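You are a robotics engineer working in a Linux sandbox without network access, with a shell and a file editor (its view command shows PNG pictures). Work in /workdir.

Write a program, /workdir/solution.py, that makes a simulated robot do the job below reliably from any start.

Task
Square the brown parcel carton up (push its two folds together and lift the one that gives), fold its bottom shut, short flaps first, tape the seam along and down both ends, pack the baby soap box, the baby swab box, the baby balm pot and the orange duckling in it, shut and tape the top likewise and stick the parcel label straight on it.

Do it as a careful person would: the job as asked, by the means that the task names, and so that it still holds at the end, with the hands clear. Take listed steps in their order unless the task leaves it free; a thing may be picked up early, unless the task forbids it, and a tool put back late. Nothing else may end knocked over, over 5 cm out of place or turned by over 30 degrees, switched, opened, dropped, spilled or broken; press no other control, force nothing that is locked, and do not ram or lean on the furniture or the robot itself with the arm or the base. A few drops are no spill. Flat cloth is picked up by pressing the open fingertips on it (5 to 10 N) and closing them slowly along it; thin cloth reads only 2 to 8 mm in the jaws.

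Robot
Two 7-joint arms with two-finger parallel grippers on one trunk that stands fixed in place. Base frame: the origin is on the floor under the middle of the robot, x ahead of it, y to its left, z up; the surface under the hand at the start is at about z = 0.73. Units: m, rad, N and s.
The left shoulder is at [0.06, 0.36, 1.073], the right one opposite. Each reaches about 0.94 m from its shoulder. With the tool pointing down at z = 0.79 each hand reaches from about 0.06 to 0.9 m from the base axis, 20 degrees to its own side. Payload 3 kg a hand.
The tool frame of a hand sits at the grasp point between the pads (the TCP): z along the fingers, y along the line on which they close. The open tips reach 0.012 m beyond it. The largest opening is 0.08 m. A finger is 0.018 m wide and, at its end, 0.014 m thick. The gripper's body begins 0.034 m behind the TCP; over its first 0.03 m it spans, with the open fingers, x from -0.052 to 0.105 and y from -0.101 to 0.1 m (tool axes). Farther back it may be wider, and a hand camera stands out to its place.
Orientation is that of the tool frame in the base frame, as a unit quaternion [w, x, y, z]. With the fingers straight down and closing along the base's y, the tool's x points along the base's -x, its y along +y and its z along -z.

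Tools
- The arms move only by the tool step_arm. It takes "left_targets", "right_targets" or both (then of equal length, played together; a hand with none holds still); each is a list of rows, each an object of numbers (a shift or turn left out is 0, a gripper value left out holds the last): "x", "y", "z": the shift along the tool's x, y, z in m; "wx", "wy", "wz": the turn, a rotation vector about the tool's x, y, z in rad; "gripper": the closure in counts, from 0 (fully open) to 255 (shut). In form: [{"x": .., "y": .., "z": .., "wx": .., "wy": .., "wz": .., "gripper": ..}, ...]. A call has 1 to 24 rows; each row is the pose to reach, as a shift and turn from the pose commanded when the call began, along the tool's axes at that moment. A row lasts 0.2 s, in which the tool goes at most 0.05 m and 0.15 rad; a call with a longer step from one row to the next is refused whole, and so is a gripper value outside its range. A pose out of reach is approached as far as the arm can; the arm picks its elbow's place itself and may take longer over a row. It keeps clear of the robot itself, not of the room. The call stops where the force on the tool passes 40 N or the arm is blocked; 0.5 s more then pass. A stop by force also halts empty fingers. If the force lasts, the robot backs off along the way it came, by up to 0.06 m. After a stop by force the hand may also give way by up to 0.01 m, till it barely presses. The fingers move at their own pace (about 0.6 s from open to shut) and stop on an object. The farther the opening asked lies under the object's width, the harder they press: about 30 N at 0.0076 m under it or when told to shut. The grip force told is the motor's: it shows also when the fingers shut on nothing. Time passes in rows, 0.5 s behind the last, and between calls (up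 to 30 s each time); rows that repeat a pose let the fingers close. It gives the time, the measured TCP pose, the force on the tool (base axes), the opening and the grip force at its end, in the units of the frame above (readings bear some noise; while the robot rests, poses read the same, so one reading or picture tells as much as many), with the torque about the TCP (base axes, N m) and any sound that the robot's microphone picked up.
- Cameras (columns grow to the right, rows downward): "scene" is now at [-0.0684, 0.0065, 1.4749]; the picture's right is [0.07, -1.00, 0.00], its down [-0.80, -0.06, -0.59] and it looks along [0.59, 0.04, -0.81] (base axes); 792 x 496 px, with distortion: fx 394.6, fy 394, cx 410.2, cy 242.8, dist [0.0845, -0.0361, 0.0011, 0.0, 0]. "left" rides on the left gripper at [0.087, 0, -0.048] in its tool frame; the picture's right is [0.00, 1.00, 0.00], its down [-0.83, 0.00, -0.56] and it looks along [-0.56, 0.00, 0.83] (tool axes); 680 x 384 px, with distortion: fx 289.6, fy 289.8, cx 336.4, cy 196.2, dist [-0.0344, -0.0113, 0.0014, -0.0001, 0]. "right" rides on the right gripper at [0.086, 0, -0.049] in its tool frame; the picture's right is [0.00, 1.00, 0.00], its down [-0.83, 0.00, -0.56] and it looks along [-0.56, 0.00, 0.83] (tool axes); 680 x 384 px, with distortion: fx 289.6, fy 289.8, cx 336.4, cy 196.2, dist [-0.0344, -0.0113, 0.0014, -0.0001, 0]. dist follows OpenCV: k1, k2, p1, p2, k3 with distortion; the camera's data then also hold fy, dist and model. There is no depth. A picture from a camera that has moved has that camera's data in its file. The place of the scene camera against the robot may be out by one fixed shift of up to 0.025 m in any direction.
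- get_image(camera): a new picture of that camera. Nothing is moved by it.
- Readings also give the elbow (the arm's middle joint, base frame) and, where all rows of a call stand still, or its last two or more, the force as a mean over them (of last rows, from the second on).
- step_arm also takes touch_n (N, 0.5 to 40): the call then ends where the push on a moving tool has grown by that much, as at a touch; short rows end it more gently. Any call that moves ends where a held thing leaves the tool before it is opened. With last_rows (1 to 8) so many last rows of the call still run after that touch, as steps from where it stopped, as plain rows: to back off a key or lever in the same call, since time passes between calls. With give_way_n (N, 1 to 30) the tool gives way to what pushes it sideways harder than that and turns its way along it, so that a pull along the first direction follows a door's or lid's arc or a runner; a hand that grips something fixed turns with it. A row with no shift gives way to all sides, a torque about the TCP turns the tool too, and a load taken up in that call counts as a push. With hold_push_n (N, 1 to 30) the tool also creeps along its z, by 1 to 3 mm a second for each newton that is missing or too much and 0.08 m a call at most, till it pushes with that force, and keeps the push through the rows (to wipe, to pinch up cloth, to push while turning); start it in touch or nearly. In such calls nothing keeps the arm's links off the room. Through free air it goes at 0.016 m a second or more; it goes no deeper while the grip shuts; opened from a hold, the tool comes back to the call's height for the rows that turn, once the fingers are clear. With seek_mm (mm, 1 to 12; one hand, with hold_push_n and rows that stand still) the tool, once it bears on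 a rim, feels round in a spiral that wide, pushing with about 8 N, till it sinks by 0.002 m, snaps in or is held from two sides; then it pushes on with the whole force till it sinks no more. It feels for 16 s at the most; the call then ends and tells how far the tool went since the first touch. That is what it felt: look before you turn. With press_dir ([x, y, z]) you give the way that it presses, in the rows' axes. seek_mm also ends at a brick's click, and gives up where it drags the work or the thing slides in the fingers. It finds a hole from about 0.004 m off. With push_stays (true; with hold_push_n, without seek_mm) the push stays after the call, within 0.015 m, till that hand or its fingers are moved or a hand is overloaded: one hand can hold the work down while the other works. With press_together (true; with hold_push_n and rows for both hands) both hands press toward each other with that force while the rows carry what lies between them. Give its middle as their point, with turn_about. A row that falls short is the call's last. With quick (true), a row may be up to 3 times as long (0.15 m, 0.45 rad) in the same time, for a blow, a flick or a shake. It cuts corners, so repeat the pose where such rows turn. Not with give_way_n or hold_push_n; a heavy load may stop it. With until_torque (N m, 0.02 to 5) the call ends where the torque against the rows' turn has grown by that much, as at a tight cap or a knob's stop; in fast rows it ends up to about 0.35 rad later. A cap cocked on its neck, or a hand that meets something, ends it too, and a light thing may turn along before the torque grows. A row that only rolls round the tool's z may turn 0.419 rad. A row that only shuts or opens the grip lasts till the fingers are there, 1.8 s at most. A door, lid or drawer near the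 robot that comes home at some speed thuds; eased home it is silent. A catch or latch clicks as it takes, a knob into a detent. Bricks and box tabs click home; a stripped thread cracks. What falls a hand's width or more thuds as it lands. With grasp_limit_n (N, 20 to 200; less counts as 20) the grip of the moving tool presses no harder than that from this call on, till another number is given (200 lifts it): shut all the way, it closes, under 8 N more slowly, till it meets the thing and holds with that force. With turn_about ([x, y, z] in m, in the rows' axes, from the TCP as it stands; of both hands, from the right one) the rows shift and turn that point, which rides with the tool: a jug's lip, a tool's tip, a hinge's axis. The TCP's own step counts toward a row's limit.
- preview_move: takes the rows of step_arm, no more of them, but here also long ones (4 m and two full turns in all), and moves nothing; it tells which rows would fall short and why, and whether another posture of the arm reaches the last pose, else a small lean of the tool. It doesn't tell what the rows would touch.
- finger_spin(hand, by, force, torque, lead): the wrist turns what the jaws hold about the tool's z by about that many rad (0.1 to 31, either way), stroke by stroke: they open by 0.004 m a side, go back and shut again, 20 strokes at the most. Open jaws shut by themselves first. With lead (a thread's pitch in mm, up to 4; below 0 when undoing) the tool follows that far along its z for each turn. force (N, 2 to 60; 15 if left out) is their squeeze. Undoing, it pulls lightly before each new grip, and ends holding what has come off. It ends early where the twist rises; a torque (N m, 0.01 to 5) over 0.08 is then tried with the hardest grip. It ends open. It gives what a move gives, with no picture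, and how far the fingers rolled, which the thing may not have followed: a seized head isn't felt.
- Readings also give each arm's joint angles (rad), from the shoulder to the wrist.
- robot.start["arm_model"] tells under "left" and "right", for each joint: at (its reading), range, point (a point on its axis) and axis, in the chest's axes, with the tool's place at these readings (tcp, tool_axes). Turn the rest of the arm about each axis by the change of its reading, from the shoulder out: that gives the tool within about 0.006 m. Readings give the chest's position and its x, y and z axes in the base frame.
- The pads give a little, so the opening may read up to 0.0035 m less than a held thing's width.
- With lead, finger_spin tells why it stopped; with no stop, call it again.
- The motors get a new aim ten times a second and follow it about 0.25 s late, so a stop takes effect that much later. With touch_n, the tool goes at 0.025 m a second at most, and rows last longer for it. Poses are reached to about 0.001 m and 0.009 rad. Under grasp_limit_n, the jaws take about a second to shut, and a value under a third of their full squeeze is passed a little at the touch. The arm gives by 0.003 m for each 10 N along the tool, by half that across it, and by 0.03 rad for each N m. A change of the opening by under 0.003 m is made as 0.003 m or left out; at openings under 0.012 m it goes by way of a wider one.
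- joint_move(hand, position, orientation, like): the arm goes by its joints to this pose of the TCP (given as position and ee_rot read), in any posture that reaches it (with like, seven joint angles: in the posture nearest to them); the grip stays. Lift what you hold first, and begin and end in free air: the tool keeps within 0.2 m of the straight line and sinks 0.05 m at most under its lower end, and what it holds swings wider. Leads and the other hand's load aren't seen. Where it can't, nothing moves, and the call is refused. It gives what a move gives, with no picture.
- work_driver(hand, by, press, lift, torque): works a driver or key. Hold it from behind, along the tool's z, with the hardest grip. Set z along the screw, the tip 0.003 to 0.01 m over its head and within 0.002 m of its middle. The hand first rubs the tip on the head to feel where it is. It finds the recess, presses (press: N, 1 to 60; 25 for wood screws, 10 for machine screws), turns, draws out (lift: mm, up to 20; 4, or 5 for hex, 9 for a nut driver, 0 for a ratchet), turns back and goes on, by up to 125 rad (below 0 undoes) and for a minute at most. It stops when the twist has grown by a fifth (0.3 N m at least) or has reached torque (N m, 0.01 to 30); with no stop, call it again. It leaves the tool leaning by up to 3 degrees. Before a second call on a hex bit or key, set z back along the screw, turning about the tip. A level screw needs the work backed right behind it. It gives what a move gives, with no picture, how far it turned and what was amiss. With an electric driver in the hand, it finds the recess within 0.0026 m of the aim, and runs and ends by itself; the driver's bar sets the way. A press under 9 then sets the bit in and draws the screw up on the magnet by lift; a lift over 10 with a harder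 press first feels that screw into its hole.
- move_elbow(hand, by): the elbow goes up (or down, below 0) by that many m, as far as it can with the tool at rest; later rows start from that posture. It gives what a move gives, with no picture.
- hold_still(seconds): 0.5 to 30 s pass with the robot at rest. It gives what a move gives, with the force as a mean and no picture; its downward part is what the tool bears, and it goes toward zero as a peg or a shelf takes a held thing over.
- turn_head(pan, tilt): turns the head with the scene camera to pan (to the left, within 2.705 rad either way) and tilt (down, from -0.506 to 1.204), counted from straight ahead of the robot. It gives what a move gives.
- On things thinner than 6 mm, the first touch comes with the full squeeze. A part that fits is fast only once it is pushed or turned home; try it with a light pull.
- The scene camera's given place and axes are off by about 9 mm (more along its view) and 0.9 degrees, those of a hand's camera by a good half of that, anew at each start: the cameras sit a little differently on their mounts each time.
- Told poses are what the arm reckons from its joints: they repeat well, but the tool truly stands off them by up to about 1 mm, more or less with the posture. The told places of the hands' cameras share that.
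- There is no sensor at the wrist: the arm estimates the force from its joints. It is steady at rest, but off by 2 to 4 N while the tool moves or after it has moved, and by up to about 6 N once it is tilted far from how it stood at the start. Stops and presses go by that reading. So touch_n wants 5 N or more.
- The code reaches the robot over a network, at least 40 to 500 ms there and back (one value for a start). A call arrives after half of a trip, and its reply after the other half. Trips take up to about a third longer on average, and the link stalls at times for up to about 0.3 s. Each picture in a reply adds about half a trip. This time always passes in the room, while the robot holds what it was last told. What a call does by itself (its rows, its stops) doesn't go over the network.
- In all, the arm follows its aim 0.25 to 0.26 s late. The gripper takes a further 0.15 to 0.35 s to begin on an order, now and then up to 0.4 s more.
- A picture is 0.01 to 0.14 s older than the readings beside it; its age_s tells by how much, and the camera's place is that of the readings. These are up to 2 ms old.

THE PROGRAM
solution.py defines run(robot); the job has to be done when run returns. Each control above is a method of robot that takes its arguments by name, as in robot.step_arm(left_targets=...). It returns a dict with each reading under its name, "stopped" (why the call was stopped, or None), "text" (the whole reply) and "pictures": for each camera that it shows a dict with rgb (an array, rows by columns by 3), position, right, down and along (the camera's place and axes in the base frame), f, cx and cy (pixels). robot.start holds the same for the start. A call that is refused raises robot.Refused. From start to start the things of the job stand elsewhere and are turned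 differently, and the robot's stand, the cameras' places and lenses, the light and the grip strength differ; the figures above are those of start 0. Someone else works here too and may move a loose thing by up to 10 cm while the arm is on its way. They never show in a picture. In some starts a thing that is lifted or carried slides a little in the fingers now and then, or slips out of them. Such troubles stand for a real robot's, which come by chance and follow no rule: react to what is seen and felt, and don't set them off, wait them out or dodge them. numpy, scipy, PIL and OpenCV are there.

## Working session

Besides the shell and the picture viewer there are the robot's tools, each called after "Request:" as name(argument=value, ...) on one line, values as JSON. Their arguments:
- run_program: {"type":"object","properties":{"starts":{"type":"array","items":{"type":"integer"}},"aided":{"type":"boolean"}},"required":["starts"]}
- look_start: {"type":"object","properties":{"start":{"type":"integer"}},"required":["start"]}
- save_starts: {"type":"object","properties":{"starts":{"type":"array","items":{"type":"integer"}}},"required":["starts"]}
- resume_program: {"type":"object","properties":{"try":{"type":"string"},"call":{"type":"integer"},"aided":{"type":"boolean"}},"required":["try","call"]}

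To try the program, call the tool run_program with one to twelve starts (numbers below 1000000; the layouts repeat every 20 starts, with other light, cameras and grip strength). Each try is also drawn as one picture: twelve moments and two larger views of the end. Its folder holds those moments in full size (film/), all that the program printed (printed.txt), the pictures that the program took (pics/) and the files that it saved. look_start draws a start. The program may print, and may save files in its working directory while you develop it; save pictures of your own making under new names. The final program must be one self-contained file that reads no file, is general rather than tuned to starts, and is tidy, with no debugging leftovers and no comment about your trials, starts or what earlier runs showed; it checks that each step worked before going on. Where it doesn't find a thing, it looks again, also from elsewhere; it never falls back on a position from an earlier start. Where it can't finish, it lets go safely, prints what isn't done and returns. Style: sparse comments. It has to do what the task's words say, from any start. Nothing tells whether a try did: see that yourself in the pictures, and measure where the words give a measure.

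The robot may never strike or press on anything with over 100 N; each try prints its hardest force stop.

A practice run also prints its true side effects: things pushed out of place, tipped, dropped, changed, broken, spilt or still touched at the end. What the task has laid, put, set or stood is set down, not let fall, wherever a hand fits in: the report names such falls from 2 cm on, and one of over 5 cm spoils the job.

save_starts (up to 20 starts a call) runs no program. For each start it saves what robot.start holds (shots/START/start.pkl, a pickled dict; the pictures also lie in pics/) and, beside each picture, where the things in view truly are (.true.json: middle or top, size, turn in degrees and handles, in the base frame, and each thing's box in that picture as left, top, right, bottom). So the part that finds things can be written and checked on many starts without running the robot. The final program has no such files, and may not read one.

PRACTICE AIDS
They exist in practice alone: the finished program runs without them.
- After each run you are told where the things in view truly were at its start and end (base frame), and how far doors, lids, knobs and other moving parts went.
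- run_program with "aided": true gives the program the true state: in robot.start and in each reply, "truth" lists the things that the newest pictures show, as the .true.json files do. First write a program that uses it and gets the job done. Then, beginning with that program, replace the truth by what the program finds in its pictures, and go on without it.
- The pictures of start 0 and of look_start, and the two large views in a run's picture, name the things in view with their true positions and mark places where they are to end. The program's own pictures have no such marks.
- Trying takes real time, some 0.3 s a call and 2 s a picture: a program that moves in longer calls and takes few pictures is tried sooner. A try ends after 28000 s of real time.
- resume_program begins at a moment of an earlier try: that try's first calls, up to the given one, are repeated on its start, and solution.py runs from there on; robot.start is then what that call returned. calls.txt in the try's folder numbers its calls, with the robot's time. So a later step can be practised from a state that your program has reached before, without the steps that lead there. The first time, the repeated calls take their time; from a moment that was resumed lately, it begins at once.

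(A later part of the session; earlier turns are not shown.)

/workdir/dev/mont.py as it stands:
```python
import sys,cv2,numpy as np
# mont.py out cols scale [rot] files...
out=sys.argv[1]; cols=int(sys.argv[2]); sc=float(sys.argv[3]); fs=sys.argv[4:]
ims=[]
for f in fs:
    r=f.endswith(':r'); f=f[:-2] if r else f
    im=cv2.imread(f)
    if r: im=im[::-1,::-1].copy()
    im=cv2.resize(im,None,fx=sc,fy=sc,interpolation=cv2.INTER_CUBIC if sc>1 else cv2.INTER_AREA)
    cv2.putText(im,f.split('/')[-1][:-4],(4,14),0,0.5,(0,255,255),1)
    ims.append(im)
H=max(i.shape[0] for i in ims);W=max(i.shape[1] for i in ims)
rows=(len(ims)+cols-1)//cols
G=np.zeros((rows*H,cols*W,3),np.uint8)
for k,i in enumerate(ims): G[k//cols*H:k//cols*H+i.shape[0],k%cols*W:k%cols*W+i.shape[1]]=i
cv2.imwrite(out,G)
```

```bash
cd /workdir; cut -c1-130 runs/004_start5/printed.txt | head -26; P=runs/004_start5/pics; ls $P/*.png; set -- $(ls $P/*.png | tail -n +4); python3 dev/mont.py /tmp/a.png 2 1.4 $1:r $2:r $3:r $4:r $5:r $6:r;  python3 dev/mont.py /tmp/b.png 2 1.4 $7:r $8:r
```

```text
right [ 0.607 -0.53   0.843] [0.6078, -0.5298, 0.8426] [-0.195, 0.703, -0.072, 1.607, -0.094, 1.386, -0.223] None
right [ 0.608 -0.53   0.808] [0.608, -0.5294, 0.8078] [-0.23, 0.759, -0.031, 1.607, -0.115, 1.323, -0.202] None
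right [ 0.442 -0.435  0.912] [0.4419, -0.4345, 0.912] [-0.065, -0.136, 0.04, 2.717, -0.925, 0.764, -0.84] None
right [ 0.571 -0.517  0.817] [0.5706, -0.5167, 0.8177] [0.761, 0.712, -0.92, 2.262, 0.38, 0.492, 1.386] None
right [ 0.573 -0.503  0.877] [0.573, -0.5027, 0.8773] [0.586, 0.41, -0.855, 2.255, 0.574, 0.695, 1.079] None
right [ 0.585 -0.517  0.835] [0.5858, -0.5171, 0.8348] [0.873, 1.176, -1.288, 1.967, 1.056, 1.278, 2.063] None
right [ 0.5   -0.162  1.065] [0.5, -0.161, 1.0649] [1.648, -1.255, -1.421, 2.536, -0.487, 0.639, -0.991] None
(0, 1, 0) 0 [0.5497, 0.4599, 0.7423] 0.0123 [-0.3, -0.1, 1.9] [-0.05, -0.09, -0.09] stopped in row 4 (left hand): the force on the
(0, 1, 0) 15 [0.5504, 0.4607, 0.7443] 0.0143 [0.4, 0.8, -0.6] [-0.09, -0.12, 0.08] stopped in row 4 (left hand): the force on the 
(0, 1, 0) 25 [0.5497, 0.4595, 0.745] 0.015 [-0.3, 1.3, 0.9] [-0.12, -0.28, -0.06] stopped in row 4 (left hand): the force on the t
(0, 1, 0) 35 [0.5499, 0.46, 0.7451] 0.0151 [0.4, 0.4, 0.8] [0.05, -0.16, -0.2] stopped in row 4 (left hand): the force on the tool
(0, 1, 0) 50 [0.5497, 0.4605, 0.7448] 0.0148 [-1.1, 1.7, 1.0] [-0.14, -0.29, -0.14] stopped in row 4 (left hand): the force on the
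(0, 1, 0) -15 [0.5506, 0.4589, 0.7444] 0.0144 [-2.4, 2.2, 2.6] [0.03, -0.12, 0.1] stopped in row 4 (left hand): the force on the t
(0, 1, 0) -30 [0.5501, 0.4606, 0.7451] 0.0151 [-1.2, 4.0, 2.3] [-0.06, -0.08, -0.11] stopped in row 4 (left hand): the force on th
(0, 1, 0) -45 [0.5495, 0.4599, 0.762] 0.032 [-0.2, 2.3, 1.3] [0.16, 0.01, -0.01] stopped in row 4 (left hand): the force on the to
(0, 1, 0) -55 [0.5502, 0.4597, 0.7801] 0.0501 [-1.8, 0.8, 0.5] [0.25, -0.02, -0.09] stopped in row 3 (left hand): the force on the
(0, 1, 0) -65 [0.5504, 0.4589, 0.8003] 0.0703 [-2.5, 2.8, 2.3] [0.28, 0.25, -0.32] stopped in row 3 (left hand): the force on the 
(0, 1, 0) -75 [0.55, 0.4603, 0.8178] 0.0878 [-1.5, 2.8, 1.8] [0.44, 0.08, -0.35] stopped in row 2 (left hand): the force on the to
(1, 0, 0) 20 [0.5492, 0.4603, 0.7462] 0.0162 [1.1, 1.7, 1.9] [-0.04, -0.01, -0.02] stopped in row 4 (left hand): the force on the 
(1, 0, 0) 30 [0.5503, 0.4595, 0.7472] 0.0172 [1.4, 0.8, 3.1] [0.23, 0.18, 0.06] stopped in row 4 (left hand): the force on the too
(1, 0, 0) 45 [0.5499, 0.4606, 0.7718] 0.0418 [0.0, 2.9, 1.1] [0.01, 0.01, 0.08] stopped in row 3 (left hand): the force on the too
(1, 0, 0) -20 [0.5494, 0.4603, 0.7463] 0.0163 [-2.6, 0.8, 0.7] [-0.01, -0.24, -0.22] stopped in row 4 (left hand): the force on th
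(1, 0, 0) -30 [0.5495, 0.46, 0.7478] 0.0178 [-0.8, 0.5, 1.1] [-0.18, -0.15, -0.18] stopped in row 4 (left hand): the force on the 
(1, 0, 0) -45 [0.5508, 0.4603, 0.7708] 0.0408 [-3.0, -0.2, -5.2] [0.48, -0.6, -0.36] stopped in row 3 (left hand): the force on th
time_s: 163.1
left_position: [0.5508, 0.4603, 0.7708]
runs/004_start5/pics/000_left.png
runs/004_start5/pics/000_right.png
runs/004_start5/pics/000_scene.png
runs/004_start5/pics/002_right.png
runs/004_start5/pics/004_right.png
runs/004_start5/pics/007_right.png
runs/004_start5/pics/009_right.png
runs/004_start5/pics/012_right.png
runs/004_start5/pics/014_right.png
runs/004_start5/pics/021_right.png
runs/004_start5/pics/024_right.png
```

View /tmp/a.png

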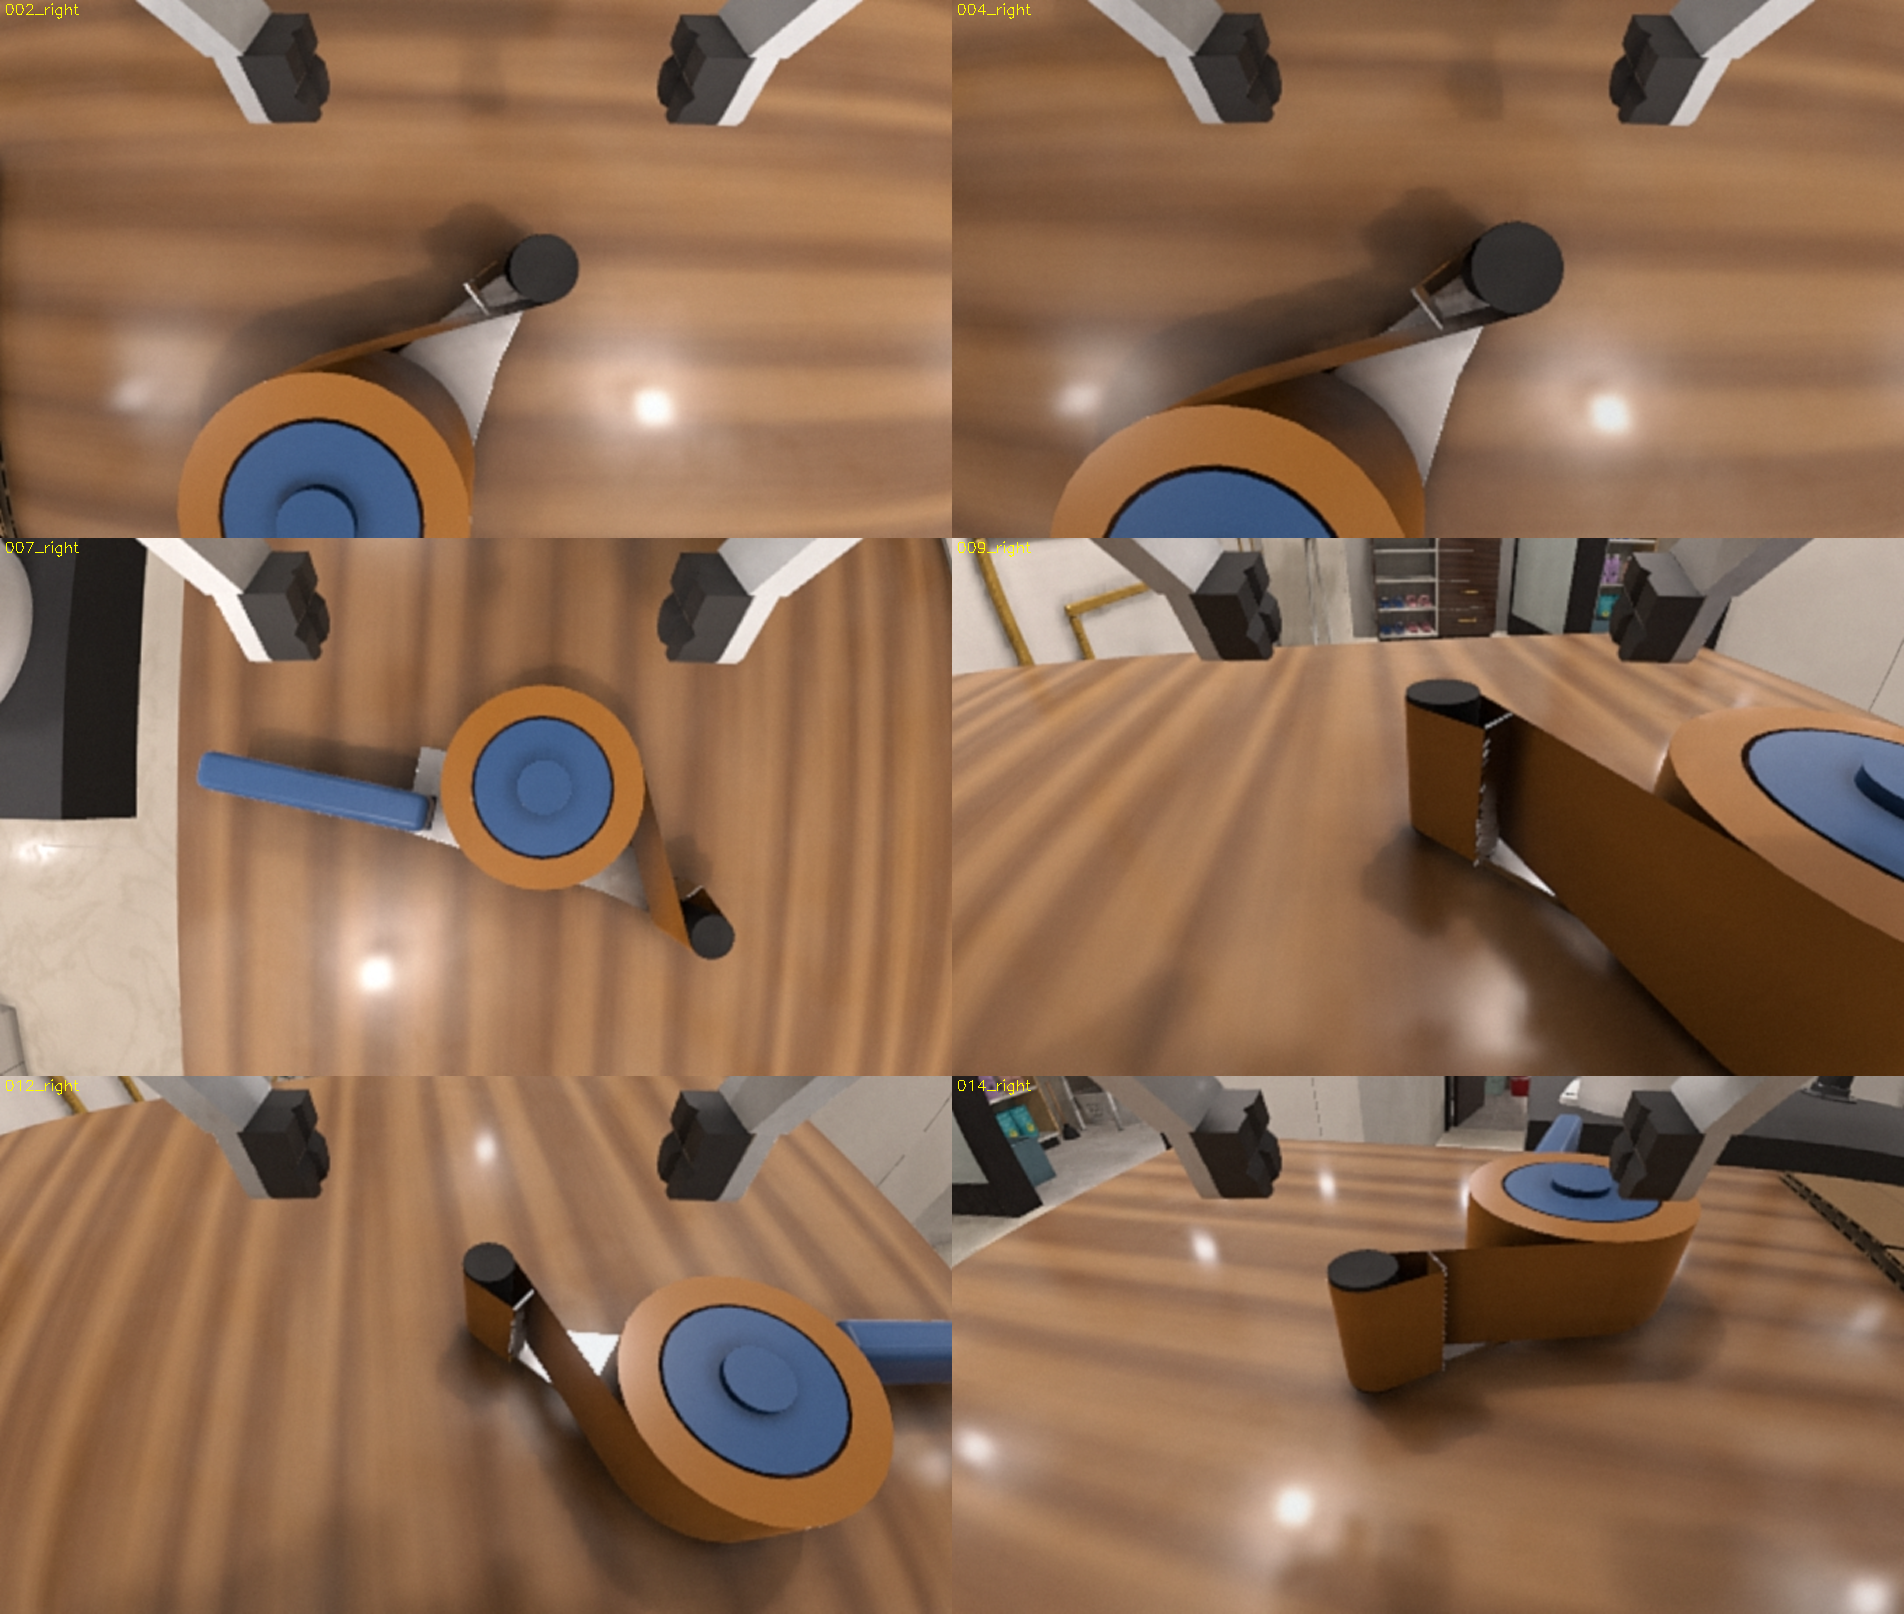

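View /tmp/b.png

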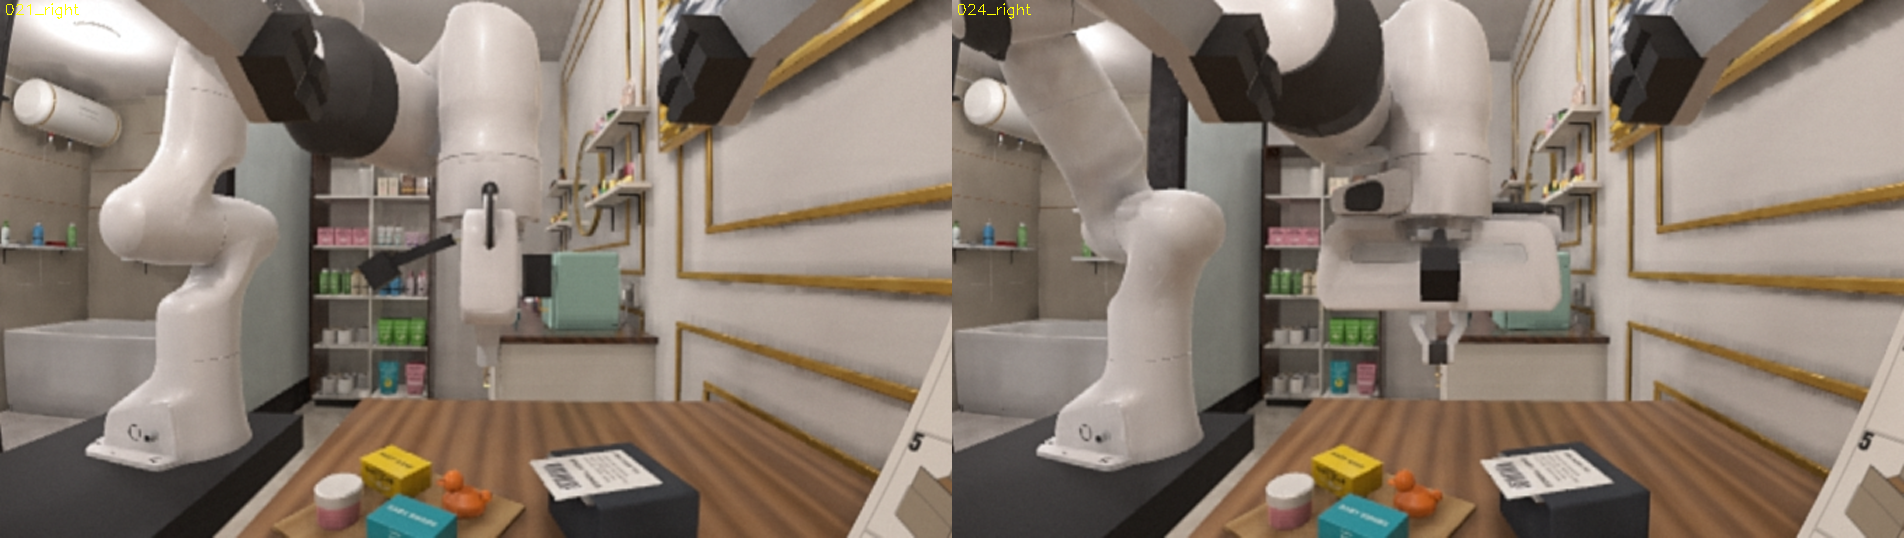

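```bash
cd /workdir; python3 -c "
import json
for i in range(20):
    for c in ['scene','left','right']:
        j=json.load(open(f'shots/{i}/pics/000_{c}.json'))
        print(i,c,j['f'],j['fy'],j['cx'],j['cy'],j['dist'],j['model'], j['position'] if c=='scene' else '')
"
```

```text
0 scene 394.6 394.0 410.2 242.8 [0.0845, -0.0361, 0.0011, 0.0, 0] radial [-0.0684, 0.0065, 1.4749]
0 left 289.6 289.8 336.4 196.2 [-0.0344, -0.0113, 0.0014, -0.0001, 0] radial 
0 right 289.6 289.8 336.4 196.2 [-0.0344, -0.0113, 0.0014, -0.0001, 0] radial 
1 scene 401.4 400.8 410.2 242.8 [0.0845, -0.0361, 0.0011, 0.0, 0] radial [-0.0697, -0.019, 1.4752]
1 left 289.6 289.8 336.4 196.2 [-0.0344, -0.0113, 0.0014, -0.0001, 0] radial 
1 right 289.6 289.8 336.4 196.2 [-0.0344, -0.0113, 0.0014, -0.0001, 0] radial 
2 scene 372.8 372.3 410.2 242.8 [0.0845, -0.0361, 0.0011, 0.0, 0] radial [-0.0607, -0.0119, 1.4847]
2 left 289.6 289.8 336.4 196.2 [-0.0344, -0.0113, 0.0014, -0.0001, 0] radial 
2 right 289.6 289.8 336.4 196.2 [-0.0344, -0.0113, 0.0014, -0.0001, 0] radial 
3 scene 376.0 375.5 410.2 242.8 [0.0845, -0.0361, 0.0011, 0.0, 0] radial [-0.0695, 0.0032, 1.4735]
3 left 289.6 289.8 336.4 196.2 [-0.0344, -0.0113, 0.0014, -0.0001, 0] radial 
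3 right 289.6 289.8 336.4 196.2 [-0.0344, -0.0113, 0.0014, -0.0001, 0] radial 
4 scene 373.9 373.4 410.2 242.8 [0.0845, -0.0361, 0.0011, 0.0, 0] radial [-0.0624, -0.0026, 1.4817]
4 left 289.6 289.8 336.4 196.2 [-0.0344, -0.0113, 0.0014, -0.0001, 0] radial 
4 right 289.6 289.8 336.4 196.2 [-0.0344, -0.0113, 0.0014, -0.0001, 0] radial 
5 scene 405.0 404.4 410.2 242.8 [0.0845, -0.0361, 0.0011, 0.0, 0] radial [-0.0711, 0.015, 1.473]
5 left 289.6 289.8 336.4 196.2 [-0.0344, -0.0113, 0.0014, -0.0001, 0] radial 
5 right 289.6 289.8 336.4 196.2 [-0.0344, -0.0113, 0.0014, -0.0001, 0] radial 
6 scene 329.6 329.2 410.2 242.8 [0.0845, -0.0361, 0.0011, 0.0, 0] radial [-0.0687, 0.0318, 1.4803]
6 left 289.6 289.8 336.4 196.2 [-0.0344, -0.0113, 0.0014, -0.0001, 0] radial 
6 right 289.6 289.8 336.4 196.2 [-0.0344, -0.0113, 0.0014, -0.0001, 0] radial 
7 scene 322.8 322.4 410.2 242.8 [0.0845, -0.0361, 0.0011, 0.0, 0] radial [-0.0667, -0.0101, 1.4771]
7 left 289.6 289.8 336.4 196.2 [-0.0344, -0.0113, 0.0014, -0.0001, 0] radial 
7 right 289.6 289.8 336.4 196.2 [-0.0344, -0.0113, 0.0014, -0.0001, 0] radial 
8 scene 311.0 310.6 410.2 242.8 [0.0845, -0.0361, 0.0011, 0.0, 0] radial [-0.0653, -0.0141, 1.4792]
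8 left 289.6 289.8 336.4 196.2 [-0.0344, -0.0113, 0.0014, -0.0001, 0] radial 
8 right 289.6 289.8 336.4 196.2 [-0.0344, -0.0113, 0.0014, -0.0001, 0] radial 
9 scene 312.0 311.6 410.2 242.8 [0.0845, -0.0361, 0.0011, 0.0, 0] radial [-0.07, -0.0008, 1.473]
9 left 289.6 289.8 336.4 196.2 [-0.0344, -0.0113, 0.0014, -0.0001, 0] radial 
9 right 289.6 289.8 336.4 196.2 [-0.0344, -0.0113, 0.0014, -0.0001, 0] radial 
10 scene 374.3 373.8 410.2 242.8 [0.0845, -0.0361, 0.0011, 0.0, 0] radial [-0.0627, -0.0177, 1.4831]
10 left 289.6 289.8 336.4 196.2 [-0.0344, -0.0113, 0.0014, -0.0001, 0] radial 
10 right 289.6 289.8 336.4 196.2 [-0.0344, -0.0113, 0.0014, -0.0001, 0] radial 
11 scene 343.5 343.0 410.2 242.8 [0.0845, -0.0361, 0.0011, 0.0, 0] radial [-0.0667, -0.0048, 1.4766]
11 left 289.6 289.8 336.4 196.2 [-0.0344, -0.0113, 0.0014, -0.0001, 0] radial 
11 right 289.6 289.8 336.4 196.2 [-0.0344, -0.0113, 0.0014, -0.0001, 0] radial 
12 scene 404.9 404.3 410.2 242.8 [0.0845, -0.0361, 0.0011, 0.0, 0] radial [-0.0641, 0.013, 1.4804]
12 left 289.6 289.8 336.4 196.2 [-0.0344, -0.0113, 0.0014, -0.0001, 0] radial 
12 right 289.6 289.8 336.4 196.2 [-0.0344, -0.0113, 0.0014, -0.0001, 0] radial 
13 scene 321.5 321.1 410.2 242.8 [0.0845, -0.0361, 0.0011, 0.0, 0] radial [-0.0693, -0.0093, 1.4741]
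13 left 289.6 289.8 336.4 196.2 [-0.0344, -0.0113, 0.0014, -0.0001, 0] radial 
13 right 289.6 289.8 336.4 196.2 [-0.0344, -0.0113, 0.0014, -0.0001, 0] radial 
14 scene 345.2 344.7 410.2 242.8 [0.0845, -0.0361, 0.0011, 0.0, 0] radial [-0.063, 0.0256, 1.4848]
14 left 289.6 289.8 336.4 196.2 [-0.0344, -0.0113, 0.0014, -0.0001, 0] radial 
14 right 289.6 289.8 336.4 196.2 [-0.0344, -0.0113, 0.0014, -0.0001, 0] radial 
15 scene 316.7 316.2 410.2 242.8 [0.0845, -0.0361, 0.0011, 0.0, 0] radial [-0.0611, -0.0103, 1.4839]
15 left 289.6 289.8 336.4 196.2 [-0.0344, -0.0113, 0.0014, -0.0001, 0] radial 
15 right 289.6 289.8 336.4 196.2 [-0.0344, -0.0113, 0.0014, -0.0001, 0] radial 
16 scene 359.2 358.7 410.2 242.8 [0.0845, -0.0361, 0.0011, 0.0, 0] radial [-0.0642, 0.0093, 1.48]
16 left 289.6 289.8 336.4 196.2 [-0.0344, -0.0113, 0.0014, -0.0001, 0] radial 
16 right 289.6 289.8 336.4 196.2 [-0.0344, -0.0113, 0.0014, -0.0001, 0] radial 
17 scene 330.4 329.9 410.2 242.8 [0.0845, -0.0361, 0.0011, 0.0, 0] radial [-0.0619, 0.0147, 1.4836]
17 left 289.6 289.8 336.4 196.2 [-0.0344, -0.0113, 0.0014, -0.0001, 0] radial 
17 right 289.6 289.8 336.4 196.2 [-0.0344, -0.0113, 0.0014, -0.0001, 0] radial 
18 scene 346.6 346.1 410.2 242.8 [0.0845, -0.0361, 0.0011, 0.0, 0] radial [-0.067, 0.0003, 1.4763]
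18 left 289.6 289.8 336.4 196.2 [-0.0344, -0.0113, 0.0014, -0.0001, 0] radial 
18 right 289.6 289.8 336.4 196.2 [-0.0344, -0.0113, 0.0014, -0.0001, 0] radial 
19 scene 363.5 363.0 410.2 242.8 [0.0845, -0.0361, 0.0011, 0.0, 0] radial [-0.0633, 0.0124, 1.4815]
19 left 289.6 289.8 336.4 196.2 [-0.0344, -0.0113, 0.0014, -0.0001, 0] radial 
19 right 289.6 289.8 336.4 196.2 [-0.0344, -0.0113, 0.0014, -0.0001, 0] radial 
```

```bash
cd /workdir/dev && cat > vz.py <<'EOF'
import json,cv2,numpy as np
def load(path):
    j=json.load(open(path[:-4]+'.json')); j={k:(np.array(v) if isinstance(v,list) else v) for k,v in j.items()}
    j['rgb']=cv2.imread(path)[:,:,::-1].copy(); return j
def project(pic,P):
    d=np.asarray(P,float)-pic['position']
    z=d@pic['along']; x=d@pic['right']/z; y=d@pic['down']/z
    k1,k2,p1,p2,k3=pic['dist']; r2=x*x+y*y; g=1+r2*(k1+r2*(k2+r2*k3))
    u=(x*g+2*p1*x*y+p2*(r2+2*x*x))*pic['f']+pic['cx']; v=(y*g+p1*(r2+2*y*y)+2*p2*x*y)*pic['fy']+pic['cy']
    bad=(z<0.01)|(r2>2.6)
    return np.stack([np.where(bad,-1e4,u),np.where(bad,-1e4,v)],-1)
def ray(pic,uv):
    K=np.array([[pic['f'],0,pic['cx']],[0,pic['fy'],pic['cy']],[0,0,1]])
    n=cv2.undistortPointsIter(np.array(uv,float).reshape(-1,1,2),K,np.array(pic['dist'],float),None,None,(3,30,1e-9)).reshape(-1,2)
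    return n[:,:1]*pic['right']+n[:,1:]*pic['down']+pic['along']
def onz(pic,uv,z):
    r=ray(pic,uv); return pic['position']+r*((z-pic['position'][2])/r[:,2:])
def ortho(pic,o,eu,ev,nu,nv,res):
    u,v=np.meshgrid(np.arange(nu)*res,np.arange(nv)*res)
    P=np.array(o)+u[...,None]*np.array(eu)+v[...,None]*np.array(ev)
    m=project(pic,P).astype(np.float32)
    return cv2.remap(pic['rgb'],m[...,0],m[...,1],cv2.INTER_CUBIC)
def grid(im,step,col=(255,255,255)):
    o=im.copy()
    for x in range(0,im.shape[1],step): cv2.line(o,(x,0),(x,im.shape[0]),col,1)
    for y in range(0,im.shape[0],step): cv2.line(o,(0,y),(im.shape[1],y),col,1)
    return cv2.addWeighted(im,0.75,o,0.25,0)
def save(p,im): cv2.imwrite(p,im[:,:,::-1])
EOF
python3 -c "
from vz import *
P='../runs/004_start5/pics/'
a=np.radians(-11); ex=np.array([np.cos(a),np.sin(a),0]); ey=np.array([-ex[1],ex[0],0])
c=np.array([0.435,-0.472,0])
o=[]
for f,z in (('007',0.782),('004',0.782)):
    p=load(P+f+'_right.png')
    o.append(grid(ortho(p,c-0.17*ex+0.08*ey+[0,0,z],ex,-ey,1360,640,0.00025),40))
save('/tmp/a.png',np.vstack(o))
"
```

```text
(no output)
```

View /tmp/a.png

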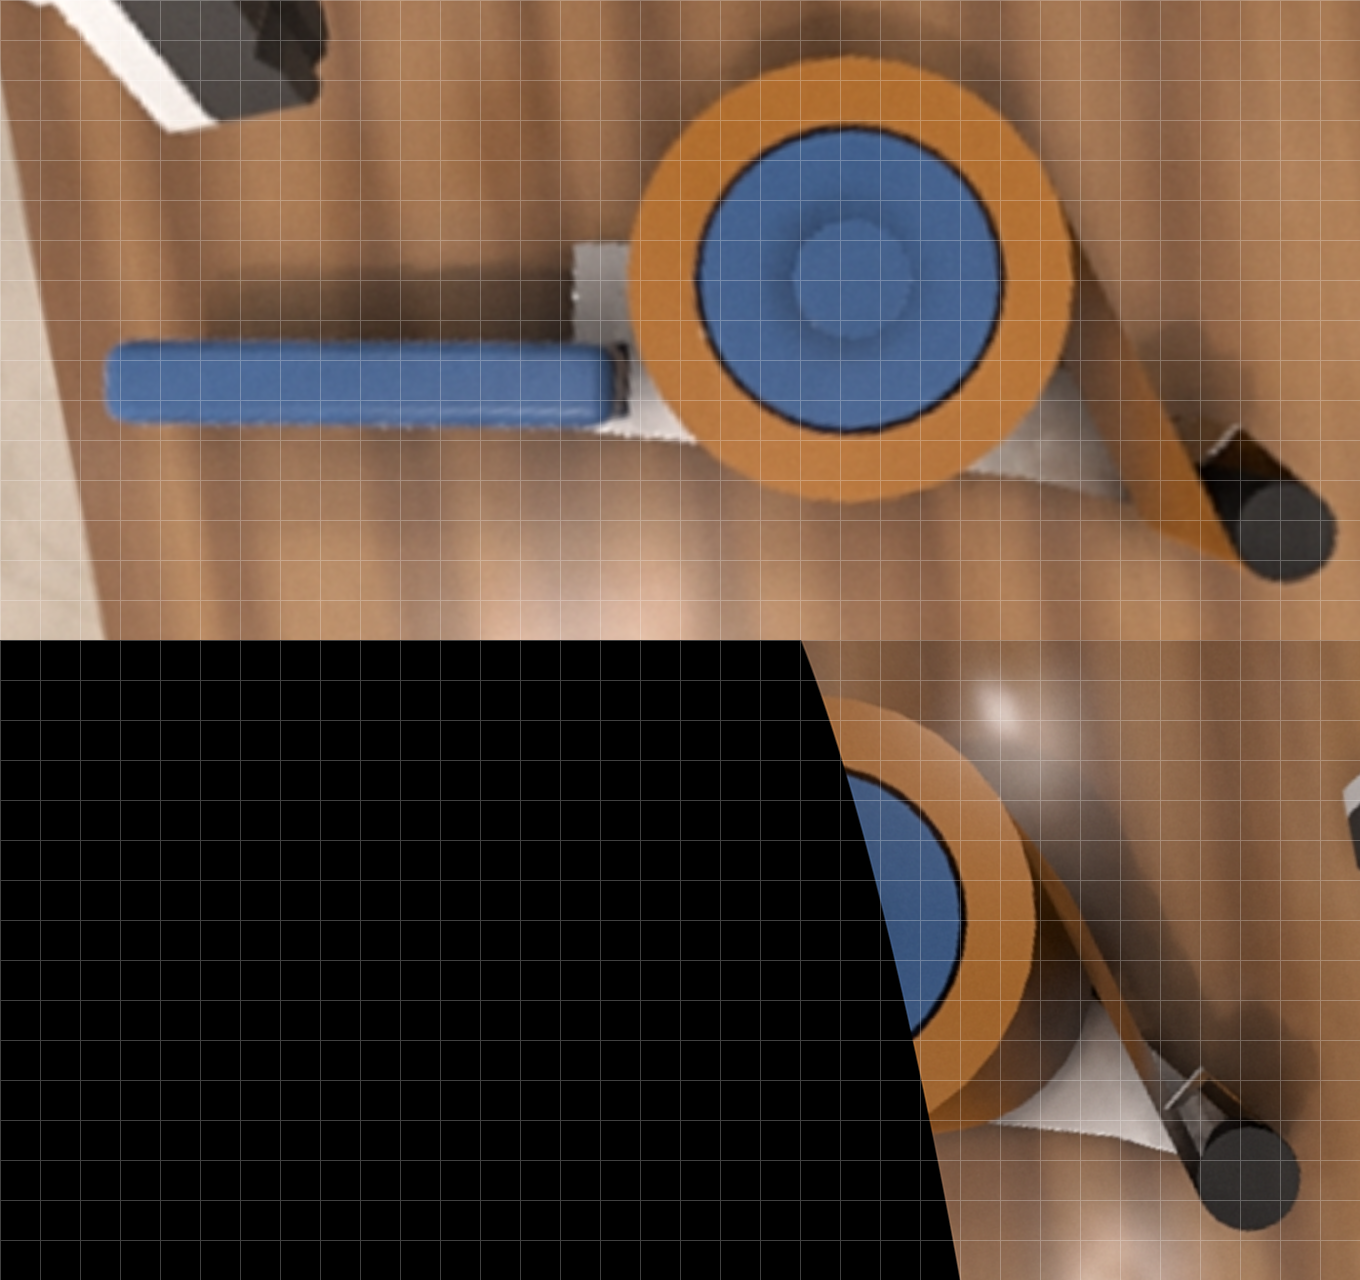

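```bash
cd /workdir/dev && cat > base1.py <<'EOF'
import time
import numpy as np
import cv2
from scipy.spatial.transform import Rotation as Rot, Slerp
np.set_printoptions(precision=4, suppress=True, linewidth=200)
D = np.pi / 180
def V(*a): return np.array(a, float)
X, Y, Z = np.eye(3)
def unit(v):
    v = np.asarray(v, float); return v / np.linalg.norm(v)
def q2R(q): return Rot.from_quat([q[1], q[2], q[3], q[0]]).as_matrix()
def R2q(R):
    x, y, z, w = Rot.from_matrix(R).as_quat(); return [float(w), float(x), float(y), float(z)]
def rot(axis, a): return Rot.from_rotvec(unit(axis) * a).as_matrix()
def frame(z, x):
    z = unit(z); x = unit(np.asarray(x, float) - z * np.dot(x, z)); return np.column_stack([x, np.cross(z, x), z])
def down(yaw): return rot([0, 0, 1], yaw) @ np.diag([-1., 1, -1])
def campose(eye, target, up=(0,0,1)):
    a = unit(np.asarray(target)-eye)
    d = unit(np.asarray(up,float) - a*np.dot(up,a))
    r = np.cross(d, a)
    C = np.column_stack([r,d,a])
    Ct = np.column_stack([[0,1,0],unit([-0.83,0,-0.56]),unit([-0.56,0,0.83])])
    R = C@Ct.T
    return np.asarray(eye)-R@V(0.087,0,-0.048), R

class Bot:
    def __init__(s, robot):
        s.r = robot; s.last = robot.start
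        if 'left_position' not in s.last: s.last = robot.hold_still(seconds=0.5)
        s.cmd = {h: s.pose(h) for h in ('left', 'right')}
        s.T = {}
        s.note(robot.start)
    def note(s, r):
        for t in r.get('truth', []): s.T[t['name'].replace('brown parcel carton', 'c')] = t
    def pose(s, h): return np.array(s.last[h + '_position']), q2R(s.last[h + '_ee_rot'])
    def pic(s, cam):
        r = s.r.get_image(camera=cam); s.note(r); return r['pictures'][cam]
    def wait(s, t):
        s.last = s.r.hold_still(seconds=t); s.note(s.last)
    def jm(s, h, p, R, like=None):
        kw = dict(like=list(like)) if like is not None else {}
        s.last = s.r.joint_move(hand=h, position=[float(x) for x in p], orientation=R2q(R), **kw)
        s.cmd[h] = (np.array(p, float), R)
        return s.last
    def move(s, h, p=None, R=None, grip=None, **kw):
        p0, R0 = s.cmd[h]
        return s.path({h: [(p0 if p is None else p, R0 if R is None else R)]}, {h: grip}, **kw)
    def grip(s, h, g, n=1, **kw):
        s.last = s.r.step_arm(**{h + '_targets': [{'gripper': g}] * n}, **kw); s.note(s.last); return s.last
    def path(s, ways, grip={}, v=0.04, w=0.14, **kw):
        hs = list(ways); rows = {h: [] for h in hs}; prev = dict(s.cmd)
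        for k in range(len(ways[hs[0]])):
            d = {h: (np.asarray(ways[h][k][0]) - prev[h][0], Rot.from_matrix(prev[h][1].T @ ways[h][k][1]).as_rotvec()) for h in hs}
            n = int(max(1, *[np.ceil(max(np.linalg.norm(a) / v, np.linalg.norm(b) / w) - 1e-6) for a, b in d.values()]))
            for h in hs:
                rows[h] += [(prev[h][0] + d[h][0] * i / n, prev[h][1] @ Rot.from_rotvec(d[h][1] * i / n).as_matrix()) for i in range(1, n + 1)]
                prev[h] = rows[h][-1]
        for a in range(0, len(rows[hs[0]]), 24):
            args = {}
            for h in hs:
                p0, R0 = s.cmd[h]; out = []
                for p, R in rows[h][a:a + 24]:
                    r = dict(zip(('x', 'y', 'z', 'wx', 'wy', 'wz'), map(float, np.r_[R0.T @ (p - p0), Rot.from_matrix(R0.T @ R).as_rotvec()])))
                    if grip.get(h) is not None: r['gripper'] = grip[h]
                    out.append(r)
                args[h + '_targets'] = out
            s.last = s.r.step_arm(**args, **kw); s.note(s.last)
            for h in hs:
                s.cmd[h] = s.pose(h) if s.last['stopped'] or 'hold_push_n' in kw else rows[h][a:a + 24][-1]
                e = np.linalg.norm(s.pose(h)[0] - s.cmd[h][0])
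                if e > 0.008: print('  !short', h, round(e, 3), s.last['text'].split('head pan')[1][20:400])
            if s.last['stopped']:
                print('  stop:', s.last['stopped'][:90]); break
        return s.last
    def show(s, tag=''):
        r = s.last; T = {t['name'].replace('brown parcel carton', 'c'): t for t in r.get('truth', [])}
        ang = ' '.join(''.join(w[0] + (w[1] if w in ('back', 'bottom') else '') for w in n.split()[1:]) + '=%.0f' % t['now'] for n, t in sorted(T.items()) if 'now' in t)
        c = T.get('c')
        print(tag, 't=%.0f' % r['time_s'], ang, (c['centre'], c['yaw'], c['tilt']) if c else '', 'FL', r['left_wrist_force'], 'FR', r['right_wrist_force'])
        for l in r['text'].split('\n'):
            if 'sound' in l or 'hear' in l or 'microph' in l: print('   ', l)
EOF
cat > e3.py <<'EOF'
def run(robot):
    b = Bot(robot)
    y=-0.131; x0=0.258; xh=0.468; z0=0.733
    RL=down(0)@rot(Y,-30*D); RR=down(0)
    print(RL)
    b.path({'left':[(V(x0-0.03,y,0.9),RL)],'right':[(V(0.64,y,0.9),RR)]},{'left':255,'right':255})
    b.path({'left':[(V(x0-0.03,y,0.747),RL),(V(x0-0.016,y,0.7465),RL)],'right':[(V(0.64,y,0.744),RR),(V(0.632,y,0.744),RR)]},v=0.03)
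    b.pic('scene'); b.wait(0.5)
    b.show('ready')
    for dx in (0.628,0.625,0.622):
        b.move('right',V(dx,y,0.744)); b.show(str(dx))
    def at(a): return V(xh-0.004+0.15*np.cos(a*D)+0.009,y,z0+0.15*np.sin(a*D)+0.003-0.01*np.sin(a*D)),RR
    for a0,a1 in ((4,10),(10,30),(30,60),(60,90)):
        b.path({'right':[at(a) for a in np.arange(a0,a1+.1,2)]}); b.show('a%d'%a1)
    b.pic('scene')
    p=b.cmd['right'][0]
    b.move('right',p+V(0.10,0,0.0),v=0.01); b.show('back')
    b.wait(3); b.show('wait')
    b.pic('scene')
EOF
cat base1.py e3.py > ../solution.py
```

```text
(no output)
```

Request:
run_program(starts=[5], aided=true)

```text
start 5: the program ran to its end; ended at 27 s after 15 calls; force stops 0; side effects: none; picture: runs/005_start5/film.png
truly, at the start (base frame, m): brown parcel carton middle [0.363, -0.131, 0.732], turned 0.0 degrees; baby soap box middle [0.385, 0.268, 0.754], turned -38.0 degrees; brown parcel carton inside top [0.363, -0.18, 0.808], turned 0.0 degrees; baby swab box middle [0.43, 0.137, 0.759], turned -28.0 degrees; baby balm pot middle [0.339, 0.194, 0.758], turned -122.0 degrees; orange duckling middle [0.476, 0.212, 0.761], turned 168.0 degrees; parcel label middle [0.613, 0.176, 0.805], turned -76.0 degrees; label feeder middle [0.638, 0.182, 0.767], turned -76.0 degrees; gift board middle [0.409, 0.203, 0.734], turned -122.0 degrees; brown parcel carton back bottom flap middle [0.513, -0.225, 0.741], turned to 0.0 degrees (shut 90.0, open 0.0); brown parcel carton back wall middle [0.513, -0.131, 0.741], turned to 178.0 degrees (shut 90.0, open 0.0); brown parcel carton back top flap middle [0.513, -0.037, 0.741], turned to 0.0 degrees (shut 90.0, open 0.0); brown parcel carton right top flap middle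 [0.544, -0.041, 0.734], turned to -0.0 degrees (shut 90.0, open 0.0); brown parcel carton front bottom flap middle [0.363, -0.224, 0.732], turned to 0.0 degrees (shut 90.0, open 0.0); brown parcel carton left bottom flap middle [0.333, -0.22, 0.738], turned to 0.0 degrees (shut 90.0, open 0.0); brown parcel carton front top flap middle [0.364, -0.037, 0.732], turned to 0.0 degrees (shut 90.0, open 0.0)
truly, at the end (base frame, m): brown parcel carton middle [0.363, -0.131, 0.732], turned 0.0 degrees; baby soap box middle [0.385, 0.268, 0.754], turned -38.0 degrees; brown parcel carton inside top [0.363, -0.18, 0.808], turned 0.0 degrees; baby swab box middle [0.43, 0.137, 0.759], turned -28.0 degrees; baby balm pot middle [0.339, 0.194, 0.758], turned -122.0 degrees; orange duckling middle [0.476, 0.212, 0.761], turned 168.0 degrees; parcel label middle [0.613, 0.176, 0.805], turned -76.0 degrees; brown parcel carton left wall middle [0.333, -0.13, 0.738], turned to 2.0 degrees (shut 90.0, open 0.0); brown parcel carton left bottom flap middle [0.333, -0.22, 0.738], turned to 0.0 degrees (shut 90.0, open 0.0); brown parcel carton left top flap middle [0.333, -0.041, 0.738], turned to 0.0 degrees (shut 90.0, open 0.0); brown parcel carton back wall middle [0.513, -0.131, 0.741], turned to 178.0 degrees (shut 90.0, open 0.0); brown parcel carton front bottom flap middle [0.363, -0.224, 0.732], turned to 0.0 degrees (shut 90.0, open 0.0); brown parcel carton front top flap middle [0.364, -0.037, 0.732], turned to 0.0 degrees (shut 90.0, open 0.0); brown parcel carton right top flap middle [0.544, -0.041, 0.734], turned to -0.0 degrees (shut 90.0, open 0.0); brown parcel carton back bottom flap middle [0.513, -0.225, 0.741], turned to 0.0 degrees (shut 90.0, open 0.0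); brown parcel carton back top flap middle [0.513, -0.037, 0.741], turned to 0.0 degrees (shut 90.0, open 0.0)
truly, parts that move: brown parcel carton back bottom flap turns from 90 (shut) to 0 (open) degrees: 0 at the start, 0 to 0 on the way, 0 at the end; brown parcel carton back wall turns from 90 (shut) to 0 (open) degrees: 178 at the start, 178 to 178 on the way, 178 at the end; brown parcel carton back top flap turns from 90 (shut) to 0 (open) degrees: 0 at the start, 0 to 0 on the way, 0 at the end; brown parcel carton right top flap turns from 90 (shut) to 0 (open) degrees: -0 at the start, -0 to -0 on the way, -0 at the end; brown parcel carton front bottom flap turns from 90 (shut) to 0 (open) degrees: 0 at the start, 0 to 0 on the way, 0 at the end; brown parcel carton left bottom flap turns from 90 (shut) to 0 (open) degrees: 0 at the start, 0 to 0 on the way, 0 at the end; brown parcel carton front top flap turns from 90 (shut) to 0 (open) degrees: 0 at the start, 0 to 0 on the way, 0 at the end; brown parcel carton left wall turns from 90 (shut) to 0 (open) degrees: 2 at the start, 2 to 2 on the way, 2 at the end
[[-0.866  0.     0.5  ]
 [ 0.     1.     0.   ]
 [-0.5    0.    -0.866]]
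  !short left 0.014 5]
ready t=6 babof=0 batf=0 baw=178 fbof=0 ftf=0 lbof=0 ltf=0 lw=2 rtf=-0 ([0.363, -0.131, 0.732], 0.0, 0) FL [-0.6, 2.8, 1.6] FR [0.4, 0.1, 0.1]
  !short right 0.008 5]
0.628 t=7 babof=0 batf=0 baw=178 fbof=0 ftf=0 lbof=0 ltf=0 lw=2 rtf=-0 ([0.363, -0.131, 0.732], 0.0, 0) FL [-0.5, 2.8, 1.7] FR [0.1, 0.3, -0.3]
  !short right 0.008 5]
0.625 t=8 babof=0 batf=0 baw=178 fbof=0 ftf=0 lbof=0 ltf=0 lw=2 rtf=-0 ([0.363, -0.131, 0.732], 0.0, 0) FL [-0.6, 2.7, 1.7] FR [0.0, 0.2, -0.7]
  !short right 0.008 5]
0.622 t=9 babof=0 batf=0 baw=178 fbof=0 ftf=0 lbof=0 ltf=0 lw=2 rtf=-0 ([0.363, -0.131, 0.732], 0.0, 0) FL [-0.7, 2.7, 1.6] FR [0.5, 0.0, 0.4]
a10 t=10 babof=0 batf=0 baw=178 fbof=0 ftf=0 lbof=0 ltf=0 lw=2 rtf=-0 ([0.363, -0.131, 0.732], 0.0, 0) FL [-0.7, 2.8, 1.7] FR [0.1, 0.2, -0.9]
  !short right 0.008 5]
a30 t=13 babof=0 batf=0 baw=178 fbof=0 ftf=0 lbof=0 ltf=0 lw=2 rtf=-0 ([0.363, -0.131, 0.732], 0.0, 0) FL [-0.6, 2.7, 1.6] FR [0.1, 0.0, -1.3]
a60 t=17 babof=0 batf=0 baw=178 fbof=0 ftf=0 lbof=0 ltf=0 lw=2 rtf=-0 ([0.363, -0.131, 0.732], 0.0, 0) FL [-0.6, 3.1, 1.7] FR [-0.6, -0.2, 0.4]
  !short right 0.008 5]
a90 t=21 babof=0 batf=0 baw=178 fbof=0 ftf=0 lbof=0 ltf=0 lw=2 rtf=-0 ([0.363, -0.131, 0.732], 0.0, 0) FL [-0.6, 3.1, 1.7] FR [0.1, 0.9, 0.7]
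  !short right 0.008 5]
back t=23 babof=0 batf=0 baw=178 fbof=0 ftf=0 lbof=0 ltf=0 lw=2 rtf=-0 ([0.363, -0.131, 0.732], 0.0, 0) FL [-0.7, 3.1, 1.7] FR [0.5, -0.4, 0.5]
wait t=27 babof=0 batf=0 baw=178 fbof=0 ftf=0 lbof=0 ltf=0 lw=2 rtf=-0 ([0.363, -0.131, 0.732], 0.0, 0) FL [-0.7, 3.0, 1.7] FR [0.3, -0.4, 0.2]
```

```bash
cd /workdir/dev && cat > e4.py <<'EOF'
def run(robot):
    b = Bot(robot)
    def err(tag):
        for h in ('left','right'):
            p,R=b.pose(h); print(tag,h,(p-b.cmd[h][0])*1000,Rot.from_matrix(R@b.cmd[h][1].T).as_rotvec(), b.last[h+'_joint angles'])
    y=-0.131; x0=0.258; xh=0.468; z0=0.733
    RL=down(0)@rot(Y,-30*D); RR=down(0)
    b.path({'left':[(V(x0-0.03,y,0.9),RL)],'right':[(V(0.64,y,0.9),RR)]},{'left':255,'right':255}); err('a')
    b.wait(1); err('w')
    b.path({'left':[(V(x0-0.03,y,0.76),RL)],'right':[(V(0.64,y,0.76),RR)]},v=0.03); err('b')
    b.wait(1); err('w')
    b.path({'left':[(V(x0-0.03,y,0.85),RL)],'right':[(V(0.64,y,0.85),RR)]},v=0.01); err('c')
    b.move('right',V(0.5,-0.3,0.9),down(0.5)); err('d')
    b.move('right',V(0.5,-0.3,0.9),down(0.5)); err('d')
    b.move('right',V(0.6,-0.2,0.9),down(0)); err('e')
    b.wait(1); err('w')
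EOF
cat base1.py e4.py > ../solution.py
```

```text
(no output)
```

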